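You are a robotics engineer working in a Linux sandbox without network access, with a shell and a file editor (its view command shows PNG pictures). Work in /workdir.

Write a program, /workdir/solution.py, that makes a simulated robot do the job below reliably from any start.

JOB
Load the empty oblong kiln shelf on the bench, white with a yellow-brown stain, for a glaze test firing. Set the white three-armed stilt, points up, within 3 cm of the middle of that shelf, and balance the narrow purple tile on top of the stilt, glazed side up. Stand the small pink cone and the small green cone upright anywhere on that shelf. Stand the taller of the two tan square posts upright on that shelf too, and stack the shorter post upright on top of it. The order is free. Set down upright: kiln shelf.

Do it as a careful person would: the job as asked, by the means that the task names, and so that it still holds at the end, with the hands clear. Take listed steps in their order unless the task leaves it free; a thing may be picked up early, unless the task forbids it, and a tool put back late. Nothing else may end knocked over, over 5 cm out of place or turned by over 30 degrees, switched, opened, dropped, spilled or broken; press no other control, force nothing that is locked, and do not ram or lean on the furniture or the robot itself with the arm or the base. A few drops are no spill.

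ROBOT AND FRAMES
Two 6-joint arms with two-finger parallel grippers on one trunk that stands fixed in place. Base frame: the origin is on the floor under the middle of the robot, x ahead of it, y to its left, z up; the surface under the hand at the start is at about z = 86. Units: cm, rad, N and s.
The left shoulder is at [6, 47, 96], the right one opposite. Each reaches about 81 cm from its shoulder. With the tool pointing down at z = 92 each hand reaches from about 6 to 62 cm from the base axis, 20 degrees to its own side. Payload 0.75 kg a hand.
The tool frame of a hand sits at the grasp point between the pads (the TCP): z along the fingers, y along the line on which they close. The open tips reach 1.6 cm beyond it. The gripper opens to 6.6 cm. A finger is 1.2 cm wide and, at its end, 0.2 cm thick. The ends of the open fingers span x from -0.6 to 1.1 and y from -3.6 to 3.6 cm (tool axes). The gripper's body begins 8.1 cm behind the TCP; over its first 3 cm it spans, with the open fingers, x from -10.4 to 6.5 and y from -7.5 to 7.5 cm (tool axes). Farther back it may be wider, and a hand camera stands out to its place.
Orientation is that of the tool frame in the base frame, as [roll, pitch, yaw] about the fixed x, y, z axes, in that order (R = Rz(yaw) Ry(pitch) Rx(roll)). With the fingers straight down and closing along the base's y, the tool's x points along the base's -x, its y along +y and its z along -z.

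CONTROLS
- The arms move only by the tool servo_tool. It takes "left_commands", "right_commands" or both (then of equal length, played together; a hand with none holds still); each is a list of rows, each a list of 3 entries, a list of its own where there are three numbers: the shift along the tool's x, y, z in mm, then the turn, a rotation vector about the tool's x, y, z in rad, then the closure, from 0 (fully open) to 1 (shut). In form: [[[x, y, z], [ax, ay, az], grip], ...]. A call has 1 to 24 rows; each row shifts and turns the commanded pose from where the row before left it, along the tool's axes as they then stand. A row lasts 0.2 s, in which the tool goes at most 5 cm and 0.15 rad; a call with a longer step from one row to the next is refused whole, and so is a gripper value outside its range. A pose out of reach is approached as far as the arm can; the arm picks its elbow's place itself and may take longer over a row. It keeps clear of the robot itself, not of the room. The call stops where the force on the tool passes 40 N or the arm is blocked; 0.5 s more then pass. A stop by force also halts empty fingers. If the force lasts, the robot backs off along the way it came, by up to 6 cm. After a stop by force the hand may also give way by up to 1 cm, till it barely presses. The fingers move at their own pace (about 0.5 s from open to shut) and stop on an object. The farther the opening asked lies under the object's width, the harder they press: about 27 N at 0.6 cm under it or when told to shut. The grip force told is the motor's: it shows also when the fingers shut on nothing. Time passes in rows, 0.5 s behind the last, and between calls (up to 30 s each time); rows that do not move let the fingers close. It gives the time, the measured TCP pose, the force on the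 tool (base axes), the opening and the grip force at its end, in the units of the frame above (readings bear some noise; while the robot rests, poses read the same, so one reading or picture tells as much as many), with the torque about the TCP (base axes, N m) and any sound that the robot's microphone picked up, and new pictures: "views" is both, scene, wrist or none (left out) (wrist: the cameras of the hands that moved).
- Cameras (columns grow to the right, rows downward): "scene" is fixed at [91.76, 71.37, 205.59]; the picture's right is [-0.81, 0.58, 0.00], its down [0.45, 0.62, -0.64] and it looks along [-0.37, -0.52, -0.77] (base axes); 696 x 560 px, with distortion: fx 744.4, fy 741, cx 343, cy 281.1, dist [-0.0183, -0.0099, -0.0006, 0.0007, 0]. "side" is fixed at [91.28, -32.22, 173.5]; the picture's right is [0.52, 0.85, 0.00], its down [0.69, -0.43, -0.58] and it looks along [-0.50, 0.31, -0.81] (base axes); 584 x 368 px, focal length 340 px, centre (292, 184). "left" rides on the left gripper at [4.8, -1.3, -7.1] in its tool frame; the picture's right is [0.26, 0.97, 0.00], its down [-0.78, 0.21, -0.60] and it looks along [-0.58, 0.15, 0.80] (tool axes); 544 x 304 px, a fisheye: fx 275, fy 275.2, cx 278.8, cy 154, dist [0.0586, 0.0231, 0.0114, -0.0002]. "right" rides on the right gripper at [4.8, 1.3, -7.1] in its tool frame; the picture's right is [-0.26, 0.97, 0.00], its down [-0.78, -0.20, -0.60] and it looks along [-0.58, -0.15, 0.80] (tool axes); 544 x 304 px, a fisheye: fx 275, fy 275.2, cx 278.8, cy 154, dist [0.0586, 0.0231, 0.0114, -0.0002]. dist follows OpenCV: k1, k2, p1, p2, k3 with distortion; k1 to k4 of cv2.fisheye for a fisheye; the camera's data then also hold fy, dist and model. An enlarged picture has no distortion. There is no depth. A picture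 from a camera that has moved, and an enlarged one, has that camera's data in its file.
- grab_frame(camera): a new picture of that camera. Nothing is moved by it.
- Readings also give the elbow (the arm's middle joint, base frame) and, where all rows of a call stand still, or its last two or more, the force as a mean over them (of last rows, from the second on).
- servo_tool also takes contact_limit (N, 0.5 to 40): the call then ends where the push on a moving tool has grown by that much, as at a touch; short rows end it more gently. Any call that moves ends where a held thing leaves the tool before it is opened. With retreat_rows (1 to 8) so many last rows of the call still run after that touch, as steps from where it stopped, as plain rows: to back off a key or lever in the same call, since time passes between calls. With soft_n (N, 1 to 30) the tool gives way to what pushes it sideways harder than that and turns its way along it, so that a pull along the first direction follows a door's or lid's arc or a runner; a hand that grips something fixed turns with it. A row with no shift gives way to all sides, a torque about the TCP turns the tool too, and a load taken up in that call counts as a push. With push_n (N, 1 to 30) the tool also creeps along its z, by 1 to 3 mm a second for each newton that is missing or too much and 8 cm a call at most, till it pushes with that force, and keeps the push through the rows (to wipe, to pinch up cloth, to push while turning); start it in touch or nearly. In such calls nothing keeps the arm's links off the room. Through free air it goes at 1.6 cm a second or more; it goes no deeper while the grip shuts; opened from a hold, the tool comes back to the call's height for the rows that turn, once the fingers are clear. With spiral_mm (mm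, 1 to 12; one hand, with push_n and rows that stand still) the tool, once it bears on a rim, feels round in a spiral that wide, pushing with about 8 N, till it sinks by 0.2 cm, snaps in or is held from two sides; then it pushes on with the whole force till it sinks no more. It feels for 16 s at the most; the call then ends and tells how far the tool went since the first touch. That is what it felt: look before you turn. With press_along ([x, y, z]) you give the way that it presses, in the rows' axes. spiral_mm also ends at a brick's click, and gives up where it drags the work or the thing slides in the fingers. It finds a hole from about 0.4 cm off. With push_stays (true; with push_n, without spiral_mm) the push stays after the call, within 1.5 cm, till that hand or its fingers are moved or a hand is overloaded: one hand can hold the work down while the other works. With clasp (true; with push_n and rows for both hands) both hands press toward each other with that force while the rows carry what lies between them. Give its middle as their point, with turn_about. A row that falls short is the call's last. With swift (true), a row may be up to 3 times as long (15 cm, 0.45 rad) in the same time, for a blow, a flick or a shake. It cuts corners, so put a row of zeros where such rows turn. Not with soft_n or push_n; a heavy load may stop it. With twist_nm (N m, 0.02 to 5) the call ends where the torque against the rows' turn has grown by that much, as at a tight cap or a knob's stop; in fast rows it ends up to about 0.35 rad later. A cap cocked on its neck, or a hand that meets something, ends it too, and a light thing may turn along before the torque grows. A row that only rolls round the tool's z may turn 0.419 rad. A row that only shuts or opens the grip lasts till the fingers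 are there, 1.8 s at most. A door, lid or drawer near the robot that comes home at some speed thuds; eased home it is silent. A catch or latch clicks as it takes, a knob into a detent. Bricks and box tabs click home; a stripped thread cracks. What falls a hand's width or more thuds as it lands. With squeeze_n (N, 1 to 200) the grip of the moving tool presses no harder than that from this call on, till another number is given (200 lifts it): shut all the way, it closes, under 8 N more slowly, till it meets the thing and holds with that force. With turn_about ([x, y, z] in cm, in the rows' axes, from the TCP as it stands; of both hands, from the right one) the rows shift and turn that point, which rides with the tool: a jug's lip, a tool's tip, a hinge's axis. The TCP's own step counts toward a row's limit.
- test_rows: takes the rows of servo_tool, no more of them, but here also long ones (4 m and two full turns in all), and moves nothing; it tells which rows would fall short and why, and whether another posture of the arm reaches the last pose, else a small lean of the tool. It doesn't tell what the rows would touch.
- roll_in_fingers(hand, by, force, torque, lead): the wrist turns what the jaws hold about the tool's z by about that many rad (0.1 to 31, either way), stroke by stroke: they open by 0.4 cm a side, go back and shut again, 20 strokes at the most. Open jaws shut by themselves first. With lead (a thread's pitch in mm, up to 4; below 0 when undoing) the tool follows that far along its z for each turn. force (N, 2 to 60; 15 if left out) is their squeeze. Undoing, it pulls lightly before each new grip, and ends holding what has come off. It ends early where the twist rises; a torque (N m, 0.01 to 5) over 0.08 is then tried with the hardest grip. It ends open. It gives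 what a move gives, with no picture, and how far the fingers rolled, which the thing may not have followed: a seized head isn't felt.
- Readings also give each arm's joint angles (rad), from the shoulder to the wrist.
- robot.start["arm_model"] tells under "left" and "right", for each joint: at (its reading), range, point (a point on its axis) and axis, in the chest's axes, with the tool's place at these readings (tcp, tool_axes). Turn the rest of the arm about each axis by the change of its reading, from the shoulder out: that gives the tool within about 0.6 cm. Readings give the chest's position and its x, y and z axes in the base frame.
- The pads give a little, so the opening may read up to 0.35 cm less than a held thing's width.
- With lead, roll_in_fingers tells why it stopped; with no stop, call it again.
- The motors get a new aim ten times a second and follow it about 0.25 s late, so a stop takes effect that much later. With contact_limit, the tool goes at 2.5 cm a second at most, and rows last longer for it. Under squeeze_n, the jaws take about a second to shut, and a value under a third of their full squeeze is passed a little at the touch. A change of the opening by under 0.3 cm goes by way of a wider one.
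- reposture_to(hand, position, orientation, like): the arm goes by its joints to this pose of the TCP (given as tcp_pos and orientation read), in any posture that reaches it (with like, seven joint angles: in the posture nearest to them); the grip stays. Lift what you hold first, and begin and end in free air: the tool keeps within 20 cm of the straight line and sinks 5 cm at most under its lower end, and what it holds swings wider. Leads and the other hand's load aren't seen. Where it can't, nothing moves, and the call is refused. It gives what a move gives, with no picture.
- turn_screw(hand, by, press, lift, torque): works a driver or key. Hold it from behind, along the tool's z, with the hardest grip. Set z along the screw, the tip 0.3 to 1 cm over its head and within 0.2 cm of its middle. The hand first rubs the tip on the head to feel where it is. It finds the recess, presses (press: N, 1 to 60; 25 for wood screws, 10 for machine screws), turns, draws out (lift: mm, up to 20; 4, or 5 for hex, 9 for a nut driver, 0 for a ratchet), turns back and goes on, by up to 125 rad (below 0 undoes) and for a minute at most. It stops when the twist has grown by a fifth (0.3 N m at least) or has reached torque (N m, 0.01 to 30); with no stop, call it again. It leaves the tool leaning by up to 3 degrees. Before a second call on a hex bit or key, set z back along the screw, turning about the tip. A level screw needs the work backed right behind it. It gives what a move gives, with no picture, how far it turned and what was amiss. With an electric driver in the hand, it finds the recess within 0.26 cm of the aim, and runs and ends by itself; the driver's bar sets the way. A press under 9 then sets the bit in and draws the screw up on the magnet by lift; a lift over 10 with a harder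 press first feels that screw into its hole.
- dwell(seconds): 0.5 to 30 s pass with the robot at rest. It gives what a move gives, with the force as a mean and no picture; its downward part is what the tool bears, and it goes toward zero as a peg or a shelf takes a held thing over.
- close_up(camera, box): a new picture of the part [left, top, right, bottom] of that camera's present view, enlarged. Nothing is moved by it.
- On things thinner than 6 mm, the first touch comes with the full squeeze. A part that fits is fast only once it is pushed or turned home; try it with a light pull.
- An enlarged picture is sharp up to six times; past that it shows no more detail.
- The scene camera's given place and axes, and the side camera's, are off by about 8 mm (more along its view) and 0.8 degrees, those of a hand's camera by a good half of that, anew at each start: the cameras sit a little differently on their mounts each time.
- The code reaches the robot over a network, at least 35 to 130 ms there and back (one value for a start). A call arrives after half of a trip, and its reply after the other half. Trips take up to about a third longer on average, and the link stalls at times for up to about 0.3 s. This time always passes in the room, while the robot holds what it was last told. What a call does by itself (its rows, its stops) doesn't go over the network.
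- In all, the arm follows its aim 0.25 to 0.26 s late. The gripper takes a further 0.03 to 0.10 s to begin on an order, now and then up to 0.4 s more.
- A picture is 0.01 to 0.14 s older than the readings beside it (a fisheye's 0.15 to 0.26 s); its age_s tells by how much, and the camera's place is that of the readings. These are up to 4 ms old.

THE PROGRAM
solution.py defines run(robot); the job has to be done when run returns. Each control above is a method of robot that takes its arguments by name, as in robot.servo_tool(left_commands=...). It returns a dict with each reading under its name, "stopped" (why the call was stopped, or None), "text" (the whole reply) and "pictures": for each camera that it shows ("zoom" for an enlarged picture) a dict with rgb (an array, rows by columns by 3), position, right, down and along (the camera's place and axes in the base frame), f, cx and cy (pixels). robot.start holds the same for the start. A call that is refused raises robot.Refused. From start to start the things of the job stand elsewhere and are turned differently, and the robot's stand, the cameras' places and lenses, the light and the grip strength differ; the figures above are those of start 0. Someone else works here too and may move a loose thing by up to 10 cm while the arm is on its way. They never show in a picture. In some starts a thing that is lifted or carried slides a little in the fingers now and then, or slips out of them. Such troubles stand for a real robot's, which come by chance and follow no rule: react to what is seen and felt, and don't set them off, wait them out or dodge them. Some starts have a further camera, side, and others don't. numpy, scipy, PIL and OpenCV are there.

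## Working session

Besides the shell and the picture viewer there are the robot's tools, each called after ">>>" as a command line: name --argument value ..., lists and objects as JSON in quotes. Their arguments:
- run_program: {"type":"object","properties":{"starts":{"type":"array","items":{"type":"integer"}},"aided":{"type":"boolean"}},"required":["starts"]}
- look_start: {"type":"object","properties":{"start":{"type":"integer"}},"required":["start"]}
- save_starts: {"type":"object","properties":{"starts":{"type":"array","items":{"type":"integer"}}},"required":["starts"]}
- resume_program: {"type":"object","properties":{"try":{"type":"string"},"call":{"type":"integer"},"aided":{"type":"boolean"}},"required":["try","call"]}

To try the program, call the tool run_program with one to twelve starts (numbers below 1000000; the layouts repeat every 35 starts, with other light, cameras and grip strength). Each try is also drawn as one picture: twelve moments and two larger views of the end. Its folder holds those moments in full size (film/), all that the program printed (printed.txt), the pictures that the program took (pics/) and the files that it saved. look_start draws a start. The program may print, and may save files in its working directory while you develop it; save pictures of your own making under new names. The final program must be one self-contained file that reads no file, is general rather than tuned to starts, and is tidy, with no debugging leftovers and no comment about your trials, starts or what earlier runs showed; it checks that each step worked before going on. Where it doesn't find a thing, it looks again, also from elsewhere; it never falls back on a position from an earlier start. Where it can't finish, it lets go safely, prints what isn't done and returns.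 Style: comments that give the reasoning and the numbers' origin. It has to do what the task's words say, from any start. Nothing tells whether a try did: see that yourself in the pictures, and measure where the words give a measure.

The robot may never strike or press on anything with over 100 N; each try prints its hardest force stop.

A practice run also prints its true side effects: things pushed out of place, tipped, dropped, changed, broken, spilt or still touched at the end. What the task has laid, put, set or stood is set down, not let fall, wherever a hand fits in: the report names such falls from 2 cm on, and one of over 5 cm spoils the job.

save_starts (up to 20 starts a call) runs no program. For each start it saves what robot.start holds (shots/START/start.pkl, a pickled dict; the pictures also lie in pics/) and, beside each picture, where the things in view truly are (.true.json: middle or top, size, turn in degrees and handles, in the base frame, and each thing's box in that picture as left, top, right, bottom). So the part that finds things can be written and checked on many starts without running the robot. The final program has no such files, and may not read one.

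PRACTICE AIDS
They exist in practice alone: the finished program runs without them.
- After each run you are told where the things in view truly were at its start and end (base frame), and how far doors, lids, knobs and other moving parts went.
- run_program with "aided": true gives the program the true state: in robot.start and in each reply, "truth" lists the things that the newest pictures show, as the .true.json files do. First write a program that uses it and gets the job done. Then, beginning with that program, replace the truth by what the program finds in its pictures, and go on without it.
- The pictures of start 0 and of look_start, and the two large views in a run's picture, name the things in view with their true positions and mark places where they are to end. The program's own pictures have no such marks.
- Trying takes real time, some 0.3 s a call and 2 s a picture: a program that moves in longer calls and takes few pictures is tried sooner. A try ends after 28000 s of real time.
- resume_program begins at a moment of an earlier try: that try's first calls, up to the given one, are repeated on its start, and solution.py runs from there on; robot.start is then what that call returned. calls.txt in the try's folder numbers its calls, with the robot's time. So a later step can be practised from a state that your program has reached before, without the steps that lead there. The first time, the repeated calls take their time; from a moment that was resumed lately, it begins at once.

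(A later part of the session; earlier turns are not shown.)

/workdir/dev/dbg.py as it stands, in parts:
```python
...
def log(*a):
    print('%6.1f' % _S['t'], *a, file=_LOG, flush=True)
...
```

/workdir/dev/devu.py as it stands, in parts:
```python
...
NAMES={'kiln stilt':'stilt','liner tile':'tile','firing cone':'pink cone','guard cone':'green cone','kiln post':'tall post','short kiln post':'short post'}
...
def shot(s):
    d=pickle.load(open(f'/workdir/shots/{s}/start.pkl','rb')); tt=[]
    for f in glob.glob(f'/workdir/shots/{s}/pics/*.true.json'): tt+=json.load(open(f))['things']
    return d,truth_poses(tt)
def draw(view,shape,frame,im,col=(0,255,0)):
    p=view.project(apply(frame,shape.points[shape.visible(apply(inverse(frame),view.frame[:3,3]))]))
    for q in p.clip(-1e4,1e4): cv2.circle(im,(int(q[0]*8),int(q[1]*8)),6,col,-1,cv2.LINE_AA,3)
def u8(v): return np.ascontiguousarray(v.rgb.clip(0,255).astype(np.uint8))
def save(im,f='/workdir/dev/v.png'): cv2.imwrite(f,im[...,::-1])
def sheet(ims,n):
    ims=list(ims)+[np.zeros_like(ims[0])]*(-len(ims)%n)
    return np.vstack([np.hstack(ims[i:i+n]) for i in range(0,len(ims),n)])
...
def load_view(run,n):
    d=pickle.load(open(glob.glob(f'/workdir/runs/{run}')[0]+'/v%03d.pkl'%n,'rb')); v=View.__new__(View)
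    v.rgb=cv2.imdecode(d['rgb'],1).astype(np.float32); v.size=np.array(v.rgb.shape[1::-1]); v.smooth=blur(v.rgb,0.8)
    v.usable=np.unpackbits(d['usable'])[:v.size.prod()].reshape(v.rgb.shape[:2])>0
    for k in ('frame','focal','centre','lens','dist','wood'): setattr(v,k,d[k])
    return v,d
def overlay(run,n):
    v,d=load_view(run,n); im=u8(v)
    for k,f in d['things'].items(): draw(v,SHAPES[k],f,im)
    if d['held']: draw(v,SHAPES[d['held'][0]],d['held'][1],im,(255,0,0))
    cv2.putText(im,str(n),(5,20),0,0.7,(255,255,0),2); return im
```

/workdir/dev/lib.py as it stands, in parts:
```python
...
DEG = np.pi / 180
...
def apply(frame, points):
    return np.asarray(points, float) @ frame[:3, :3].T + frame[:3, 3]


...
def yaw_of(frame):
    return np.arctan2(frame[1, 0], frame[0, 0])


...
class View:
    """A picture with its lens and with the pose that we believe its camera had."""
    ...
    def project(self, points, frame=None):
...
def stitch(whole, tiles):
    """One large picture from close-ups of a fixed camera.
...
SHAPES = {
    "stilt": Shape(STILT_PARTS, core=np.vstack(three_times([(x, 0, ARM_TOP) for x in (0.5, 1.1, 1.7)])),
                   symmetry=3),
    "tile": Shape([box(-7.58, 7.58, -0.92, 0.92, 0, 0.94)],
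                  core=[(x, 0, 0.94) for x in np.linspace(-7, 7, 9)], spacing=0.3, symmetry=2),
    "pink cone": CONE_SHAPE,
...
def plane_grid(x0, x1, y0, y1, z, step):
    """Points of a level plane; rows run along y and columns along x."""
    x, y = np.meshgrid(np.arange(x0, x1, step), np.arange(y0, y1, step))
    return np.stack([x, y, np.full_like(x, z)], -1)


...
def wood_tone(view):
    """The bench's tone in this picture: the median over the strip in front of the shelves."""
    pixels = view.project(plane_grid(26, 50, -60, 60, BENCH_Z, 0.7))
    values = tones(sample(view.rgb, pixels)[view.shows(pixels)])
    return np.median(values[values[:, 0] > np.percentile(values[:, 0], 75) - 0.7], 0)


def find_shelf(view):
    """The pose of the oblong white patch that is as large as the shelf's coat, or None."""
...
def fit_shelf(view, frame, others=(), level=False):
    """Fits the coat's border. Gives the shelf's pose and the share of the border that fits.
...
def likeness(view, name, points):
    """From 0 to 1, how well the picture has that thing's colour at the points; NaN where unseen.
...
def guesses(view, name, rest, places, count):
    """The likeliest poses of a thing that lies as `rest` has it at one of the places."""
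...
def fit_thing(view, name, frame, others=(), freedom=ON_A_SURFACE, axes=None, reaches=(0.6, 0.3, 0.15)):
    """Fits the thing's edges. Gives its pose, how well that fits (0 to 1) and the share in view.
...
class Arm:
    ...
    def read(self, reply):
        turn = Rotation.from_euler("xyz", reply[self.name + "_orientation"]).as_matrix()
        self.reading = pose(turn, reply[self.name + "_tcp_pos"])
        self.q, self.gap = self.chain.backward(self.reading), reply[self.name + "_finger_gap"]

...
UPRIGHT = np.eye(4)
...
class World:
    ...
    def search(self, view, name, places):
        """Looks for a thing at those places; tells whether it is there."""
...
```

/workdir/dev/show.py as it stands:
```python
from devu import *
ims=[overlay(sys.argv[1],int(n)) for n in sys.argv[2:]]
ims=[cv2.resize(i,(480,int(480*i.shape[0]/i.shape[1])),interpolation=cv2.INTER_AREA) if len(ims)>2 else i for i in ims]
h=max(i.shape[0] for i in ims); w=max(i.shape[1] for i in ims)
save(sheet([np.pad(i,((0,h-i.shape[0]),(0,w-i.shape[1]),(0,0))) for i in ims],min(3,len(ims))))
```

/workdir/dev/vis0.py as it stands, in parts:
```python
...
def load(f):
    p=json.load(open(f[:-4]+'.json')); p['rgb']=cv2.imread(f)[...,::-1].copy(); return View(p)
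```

```bash
cd /workdir && grep -h "CALL" runs/010_start142/log.txt | cut -c1-700 | head -5; grep -n "search\|TROUBLE" runs/010_start105/log.txt runs/010_start401/log.txt runs/010_start364/log.txt | cut -c1-150 | head -40
```

```text
 282.3   CALL 148 servo_tool "time_s: 282.3\nleft_tcp_pos: [20.24, 69.41, 116.16]\nleft_orientation: [-3.126, 0.004, -2.143]\nleft_force: [0.2, -0.3, 0.4]\nleft_moment: [-0.02, -0.03, -0.05]\nleft_finger_gap: 6.58\nleft_finger_force: 0.0\nleft_joint angles: [-1.018, -0.258, 0.0, 1.503, 0.017, 1.895, -0.014]\nleft_elbow: [5.07, 45.42, 126.35]\nright_tcp_pos: [57.84, -39.29, 89.95]\nright_orientation: [2.981, -0.33, -2.906]\nright_force: [0.4, 0.6, 4.0]\nright_moment: [-0.14, -0.24, -0.02]\nright_finger_gap: 2.51\nright_finger_force: 33.1\nright_joint angles: [0.103, 1.1, 0.0, 0.328, 0.133, 2.059, -0.065]\nright_elbow: [35.47, -44.16, 104.33]\nright joints allow a turn about the tool's z of: [
 295.9   CALL 158 servo_tool "time_s: 295.9\nleft_tcp_pos: [20.24, 69.41, 116.16]\nleft_orientation: [-3.126, 0.004, -2.143]\nleft_force: [-0.3, 1.0, -0.1]\nleft_moment: [0.01, 0.0, -0.01]\nleft_finger_gap: 6.58\nleft_finger_force: 0.1\nleft_joint angles: [-1.018, -0.258, 0.0, 1.503, 0.017, 1.895, -0.014]\nleft_elbow: [5.07, 45.42, 126.35]\nright_tcp_pos: [57.06, -39.42, 89.8]\nright_orientation: [3.051, -0.386, -2.918]\nright_force: [-1.0, -0.1, 2.7]\nright_moment: [0.07, -0.13, 0.0]\nright_finger_gap: 2.51\nright_finger_force: 33.2\nright_joint angles: [0.127, 1.119, 0.0, 0.304, 0.063, 2.114, -0.058]\nright_elbow: [35.28, -43.36, 103.73]\nright joints allow a turn about the tool's z of: [2
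runs/010_start105/log.txt:1:  19.7    search stilt False 1.0s
runs/010_start105/log.txt:2:  19.7    search tile (33.70 -1.32 86.00 y141) 0.5s
runs/010_start105/log.txt:3:  19.7    search pink cone (24.31 -21.74 86.00 y-87) 1.5s
runs/010_start105/log.txt:4:  19.7    search green cone (29.23 -22.39 86.00 y-24) 0.5s
runs/010_start105/log.txt:5:  19.7    search tall post (34.57 14.41 86.00 y2) 0.4s
runs/010_start105/log.txt:6:  19.7    search short post (38.77 38.95 86.00 y77) 0.3s
runs/010_start105/log.txt:7:  19.7    search stilt False 2.4s
runs/010_start401/log.txt:1:  18.9    search stilt False 1.1s
runs/010_start401/log.txt:2:  18.9    search tile (34.46 -21.22 86.00 y166) 0.7s
runs/010_start401/log.txt:3:  18.9    search pink cone (40.23 -29.66 86.00 y73) 1.6s
runs/010_start401/log.txt:4:  18.9    search green cone (35.73 -42.74 86.00 y43) 0.5s
runs/010_start401/log.txt:5:  18.9    search tall post (41.47 -0.67 86.00 y-4) 0.4s
runs/010_start401/log.txt:6:  18.9    search short post (34.39 22.06 86.00 y66) 0.4s
runs/010_start401/log.txt:7:  18.9    search stilt False 2.5s
runs/010_start364/log.txt:1:  19.1    search stilt (31.66 20.70 86.00 y36) 1.0s
runs/010_start364/log.txt:2:  19.1    search tile (36.96 2.86 86.00 y98) 0.8s
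runs/010_start364/log.txt:3:  19.1    search pink cone (30.00 -7.04 86.00 y-84) 1.4s
runs/010_start364/log.txt:4:  19.1    search green cone (34.72 -26.86 86.00 y-27) 0.7s
runs/010_start364/log.txt:5:  19.1    search tall post (26.57 32.80 86.00 y6) 0.5s
runs/010_start364/log.txt:6:  19.1    search short post (35.66 34.55 86.00 y32) 0.4s
runs/010_start364/log.txt:24:  88.0 TROUBLE the left arm has no free way c43
runs/010_start364/log.txt:33:  88.0 TROUBLE the left arm has no free way c44
runs/010_start364/log.txt:42:  88.0 TROUBLE the left arm has no free way c45
runs/010_start364/log.txt:51:  88.0 TROUBLE the left arm has no free way c46
runs/010_start364/log.txt:60:  88.0 TROUBLE the left arm has no free way c47
runs/010_start364/log.txt:69:  88.0 TROUBLE the left arm has no free way c48
```

View /workdir/start0/pics/000_scene.png

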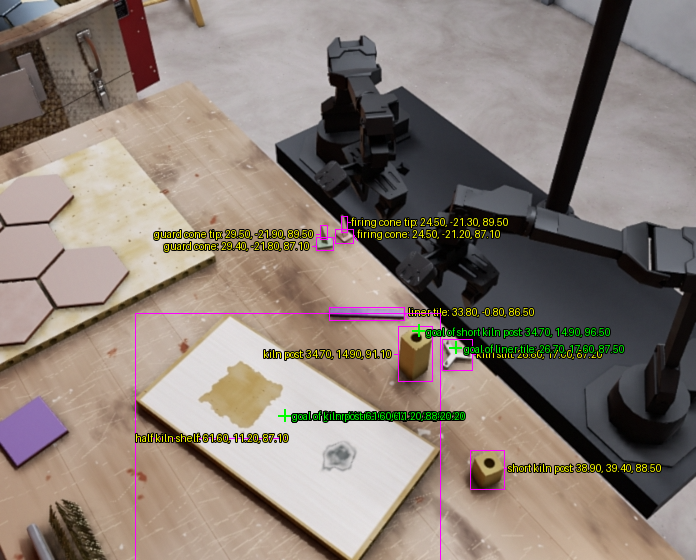

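```bash
cd /workdir/dev && python - <<'E'
from devu import *
import collections
c=collections.Counter(); rows=[]
for s in range(35):
    seen={}
    for f in glob.glob(f'/workdir/shots/{s}/pics/*.true.json'):
        for t in json.load(open(f))['things']: seen[t['name']]=t
    c.update(seen.keys())
    if s<12:
        print(s,[(n,np.round(t.get('centre',t.get('top'))).astype(int).tolist(),t.get('size'),t.get('yaw')) for n,t in seen.items() if n not in NAMES and n!='half kiln shelf'])
print(c)
E
python show.py '010_start105' 7
```

```text
0 [('firing cone tip', [24, -21, 90], None, None), ('guard cone tip', [30, -22, 90], None, None)]
1 [('firing cone tip', [29, -16, 90], None, None), ('guard cone tip', [36, -26, 90], None, None)]
2 [('firing cone tip', [28, -21, 90], None, None), ('kitchen scale tare button', [54, 50, 88], None, None), ('guard cone tip', [33, -39, 90], None, None), ('square tile', [57, 37, 86], [10.2, 10.2, 1.0], -96.0), ('kitchen scale', [63, 55, 87], [17.0, 22.0, 1.8], -90.0), ('sponge', [71, 35, 88], None, None)]
3 [('firing cone tip', [26, -13, 90], None, None), ('guard cone tip', [36, -32, 90], None, None)]
4 [('firing cone tip', [34, 2, 90], None, None), ('guard cone tip', [39, -17, 90], None, None)]
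5 [('firing cone tip', [26, -9, 90], None, None), ('guard cone tip', [40, -22, 90], None, None)]
6 [('firing cone tip', [26, -6, 90], None, None), ('guard cone tip', [42, -25, 90], None, None)]
7 [('guard cone tip', [30, -40, 90], None, None), ('firing cone tip', [32, -47, 90], None, None), ('square tile', [57, 47, 86], [10.2, 10.2, 1.0], -96.0), ('kitchen scale tare button', [54, 60, 88], None, None), ('kitchen scale', [63, 65, 87], [17.0, 22.0, 1.8], -90.0), ('sponge', [71, 45, 88], None, None)]
8 [('firing cone tip', [30, -17, 90], None, None), ('guard cone tip', [35, -29, 90], None, None)]
9 [('firing cone tip', [28, -19, 90], None, None), ('guard cone tip', [30, -44, 90], None, None)]
10 [('firing cone tip', [24, -6, 90], None, None), ('guard cone tip', [30, -25, 90], None, None)]
11 [('firing cone tip', [31, -20, 90], None, None), ('guard cone tip', [45, -46, 90], None, None)]
Counter({'kiln stilt': 35, 'half kiln shelf': 35, 'liner tile': 35, 'firing cone': 35, 'guard cone': 35, 'kiln post': 35, 'short kiln post': 35, 'guard cone tip': 35, 'firing cone tip': 34, 'square tile': 7, 'sponge': 6, 'kitchen scale': 5, 'kitchen scale tare button': 4})
```

```bash
cd /workdir/dev && cat > an27.py <<'E'
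from devu import *
import os
ims=[]
for run,p in (('010_start105',(26.6,17)),('010_start401',None)):
    pics=sorted(os.listdir(f'/workdir/runs/{run}/pics')); print(pics[:14])
    v,d=load_view(run,7)
    print(open(f'/workdir/runs/{run}/printed.txt').read()[-300:])
E
python an27.py; ls /workdir/runs/010_start401/
```

```text
['000_left.json', '000_left.png', '000_right.json', '000_right.png', '000_scene.json', '000_scene.png', '000_side.json', '000_side.png', '010_scene.json', '010_scene.png', '011_zoom.json', '011_zoom.png', '012_zoom.json', '012_zoom.png']
Not done: stilt, tile.
sim 351 real 448 cpu 65 calls 189 pics 42

['000_left.json', '000_left.png', '000_right.json', '000_right.png', '000_scene.json', '000_scene.png', '000_side.json', '000_side.png', '010_scene.json', '010_scene.png', '011_zoom.json', '011_zoom.png', '012_zoom.json', '012_zoom.png']
Not done: stilt, tile.
sim 382 real 477 cpu 63 calls 202 pics 42

calls.txt
film
film.png
joints.pkl
log.txt
pics
printed.txt
solution.py
v001.pkl
v002.pkl
v003.pkl
v004.pkl
v005.pkl
v006.pkl
v007.pkl
v008.pkl
v009.pkl
v010.pkl
v011.pkl
v012.pkl
v013.pkl
v014.pkl
v015.pkl
v016.pkl
v017.pkl
v018.pkl
v019.pkl
v020.pkl
v021.pkl
v022.pkl
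v023.pkl
v024.pkl
v025.pkl
v026.pkl
v027.pkl
v028.pkl
v029.pkl
v030.pkl
v031.pkl
v032.pkl
```

```bash
cd /workdir/dev && cat ../runs/010_start401/pics/011_zoom.json | head -c 600; cat >> devu.py <<'E'
def load_pic(path):
    d=json.load(open(path+'.json')); d['rgb']=cv2.imread(path+'.png')[...,::-1].copy(); return d
E
cat > an27.py <<'E'
from devu import *
ims=[]
for run,s in (('010_start105',0),('010_start401',16)):
    P=f'/workdir/runs/{run}/pics/'
    v=stitch(View(load_pic(P+'010_scene')),[View(load_pic(P+'%03d_zoom'%i)) for i in range(11,20)])
    sh,share=fit_shelf(v,find_shelf(v),level=True); v.wood=wood_tone(v)
    p=shot(s)[1]['stilt'][:3,3]
    pl=plane_grid(p[0]-4,p[0]+4,p[1]-4,p[1]+4,86,0.5).reshape(-1,3)
    im=u8(v)
    for g in guesses(v,'stilt',UPRIGHT,pl,5):
        f,q,s_=fit_thing(v,'stilt',g); print(run,f[:3,3],yaw_of(f)/DEG,q,s_,likeness(v,'stilt',apply(f,SHAPES['stilt'].core)))
        if q>0.3: draw(v,SHAPES['stilt'],f,im)
    c=v.project(p).astype(int); ims+=[cv2.resize(i[c[1]-90:c[1]+90,c[0]-90:c[0]+90],None,fx=2,fy=2) for i in (u8(v),im)]
save(sheet(ims,4))
E
python an27.py
```

```text
{"position": [76.52, 71.92, 158.94], "right": [-0.9552, 0.2958, 0.0], "down": [0.1665, 0.5376, -0.8266], "along": [-0.2446, -0.7896, -0.5628], "f": 1892.9, "cx": 990.3, "cy": 814.3, "age_s": 0.048}010_start105 [26.34 16.69 86.  ] 20.300496369434093 0.3739440561776612 1.0 [0.   0.   0.   1.   0.99 0.53 1.   1.   1.  ]
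010_start105 [24.49 18.51 86.  ] 1.6596186068224992 0.12302265601802151 1.0 [0.   0.   0.   1.   1.   0.   0.35 0.26 0.  ]
010_start105 [25.62 14.55 86.  ] 69.63745647518921 0.30879582121070664 1.0 [1.   1.   1.   0.75 0.37 0.38 1.   0.93 0.24]
010_start105 [25.82 16.21 86.  ] 90.29206167319632 0.2418225737405865 1.0 [1.   0.11 0.   0.43 0.28 0.42 1.   0.63 0.  ]
010_start105 [23.93 19.31 86.  ] 86.05117143048125 0.17850278652686571 1.0 [0.   0.24 0.31 0.31 0.03 0.49 1.   0.28 0.  ]
010_start401 [ 37.74 -13.76  86.  ] 64.11131404141048 0.08082422620945612 1.0 [0. 0. 0. 0. 0. 0. 1. 1. 0.]
010_start401 [ 38.58 -14.    86.  ] 16.972194474569296 0.2991436093473762 1.0 [0.63 0.   0.   1.   0.   0.   1.   1.   0.88]
010_start401 [ 38.68 -14.63  86.  ] 102.11979517671807 0.23430550805315575 1.0 [1. 1. 0. 1. 0. 0. 1. 0. 0.]
```

View /workdir/dev/v.png

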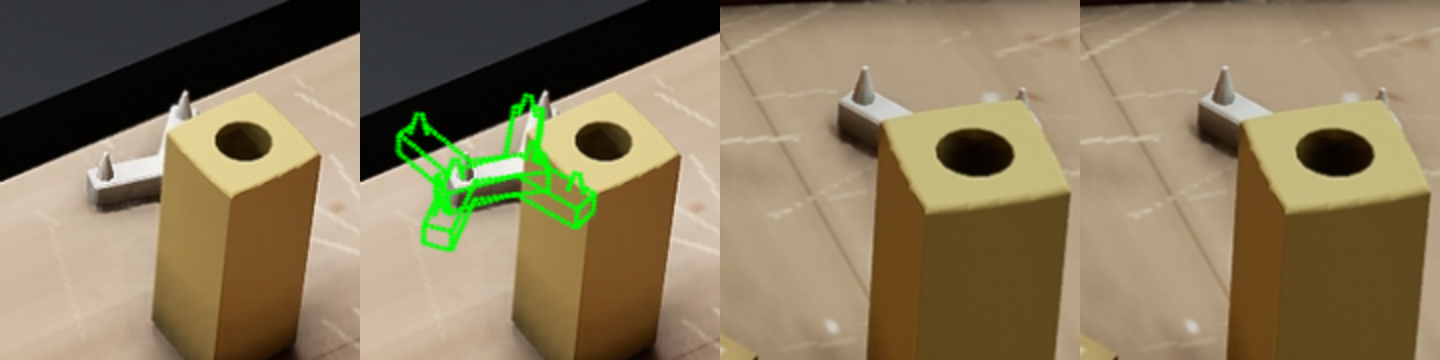

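```bash
cd /workdir && python - <<'E'
import re,glob,numpy as np
for f in sorted(glob.glob('runs/009*/log.txt')+glob.glob('runs/010*/log.txt')):
    if any(k in f for k in ('290','216','253')): continue
    v=None
    for l in open(f):
        m=re.search(r'(look \w+|scene) (v\d+)',l)
        if m: v=m[1][:5]+m[2]
        m=re.search(r'check (.*) (True|False|None) q(\S+) s(\S+)',l)
        if m and float(m[4])>=0.3 and float(m[3])<(0.72 if v[0]=='s' else 0.8): print(f[5:17],v,m[1],m[2],m[3],m[4])
E
```

```text
009_start26/ scenev007 stilt True 0.68 1.00
009_start30/ look v044 short post False 0.52 0.93
009_start9/l look v023 stilt True 0.61 0.44
010_start105 look v009 green cone False 0.44 0.69
010_start179 look v031 green cone True 0.73 1.00
010_start438 look v031 green cone True 0.77 1.00
010_start438 scenev032 green cone True 0.56 1.00
```

```bash
cd /workdir/dev && python - <<'E'
from devu import *
L=[('009_start30',44),('010_start105',9),('010_start179',31),('010_start438',31),('009_start9',23),('010_start438',32)]
ims=[cv2.resize(overlay(*a),(480,480),interpolation=cv2.INTER_AREA) for a in L]
save(sheet(ims,3))
E
grep -A8 "v044" ../runs/009_start30/log.txt | cut -c1-160; grep -B6 -A3 "v031" ../runs/010_start438/log.txt | cut -c1-160
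```

```text
 482.8   look left v044 c258 was off [-0.02  0.02  0.03] [ 0.01 -0.02 -0.01] deg sd 0.02 
 482.8    check short post False q0.52 s0.93 [0. 0. 0.] 0.0
 491.6   scene v045 c261
 491.6    check short post True q0.95 s0.84 [0. 0. 0.] 0.0
 491.6    check tile True q0.98 s1.00 [0. 0. 0.] 0.0
 491.6    check pink cone True q0.99 s1.00 [0. 0. 0.] 0.0
 491.6    check green cone True q0.95 s1.00 [0. 0. 0.] 0.0
 491.6 END shelf (56.18 11.75 86.00 y104) stilt(56.45 11.84 88.20 y1) tile(56.24 11.41 89.37 y152) pink cone(54.09 -8.62 88.20 y134) green cone(50.72 -2.02 88.2
 325.2    in hand q0.98 s0.68 u0.96 [ 0.28  0.05 -0.28] [-0.95  5.28 -0.23] gap 2.49 (58.62 -9.28 90.54 y-134 t4.3)
 329.8   move right [58.97 -8.7  90.11] first [0.08 0.07 0.74] miss [0.06 0.01 0.18] 0.4 deg calls 2 lead [  1. -14.   1. -15.  -7.   4.]
 335.0   move right [58.97 -8.7  89.11] first [-0.02 -0.21 -0.91] miss [-0.01 -0.02  0.03] 0.2 deg calls 4 lead [ -5.  -4.   3. -16.  -6.  12.]
 339.1   move right [58.97 -8.7  88.55] first [-0.05  0.   -0.22] miss [-0.06 -0.03 -0.2 ] 0.4 deg calls 3 lead [ -4.   2.   4. -20.  -1.   8.]
 340.5   gap 5.0 -> 4.97 c189
 345.6   move right [ 56.57 -11.19  96.85] first [-0.2   0.34  1.07] miss [-0.1   0.36  0.34] 0.7 deg calls 2 lead [  5. -12.   0. -16.  -6.   8.]
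 346.4   look right v031 c193 was off [0.01 0.05 0.01] [-0.04 -0.   -0.12] deg sd 0.01 
 346.4    check pink cone None q0.00 s0.00 [0. 0. 0.] 0.0
 346.4    check green cone True q0.77 s1.00 [-0.09 -0.12  0.  ] -0.9
 356.5   scene v032 c196
```

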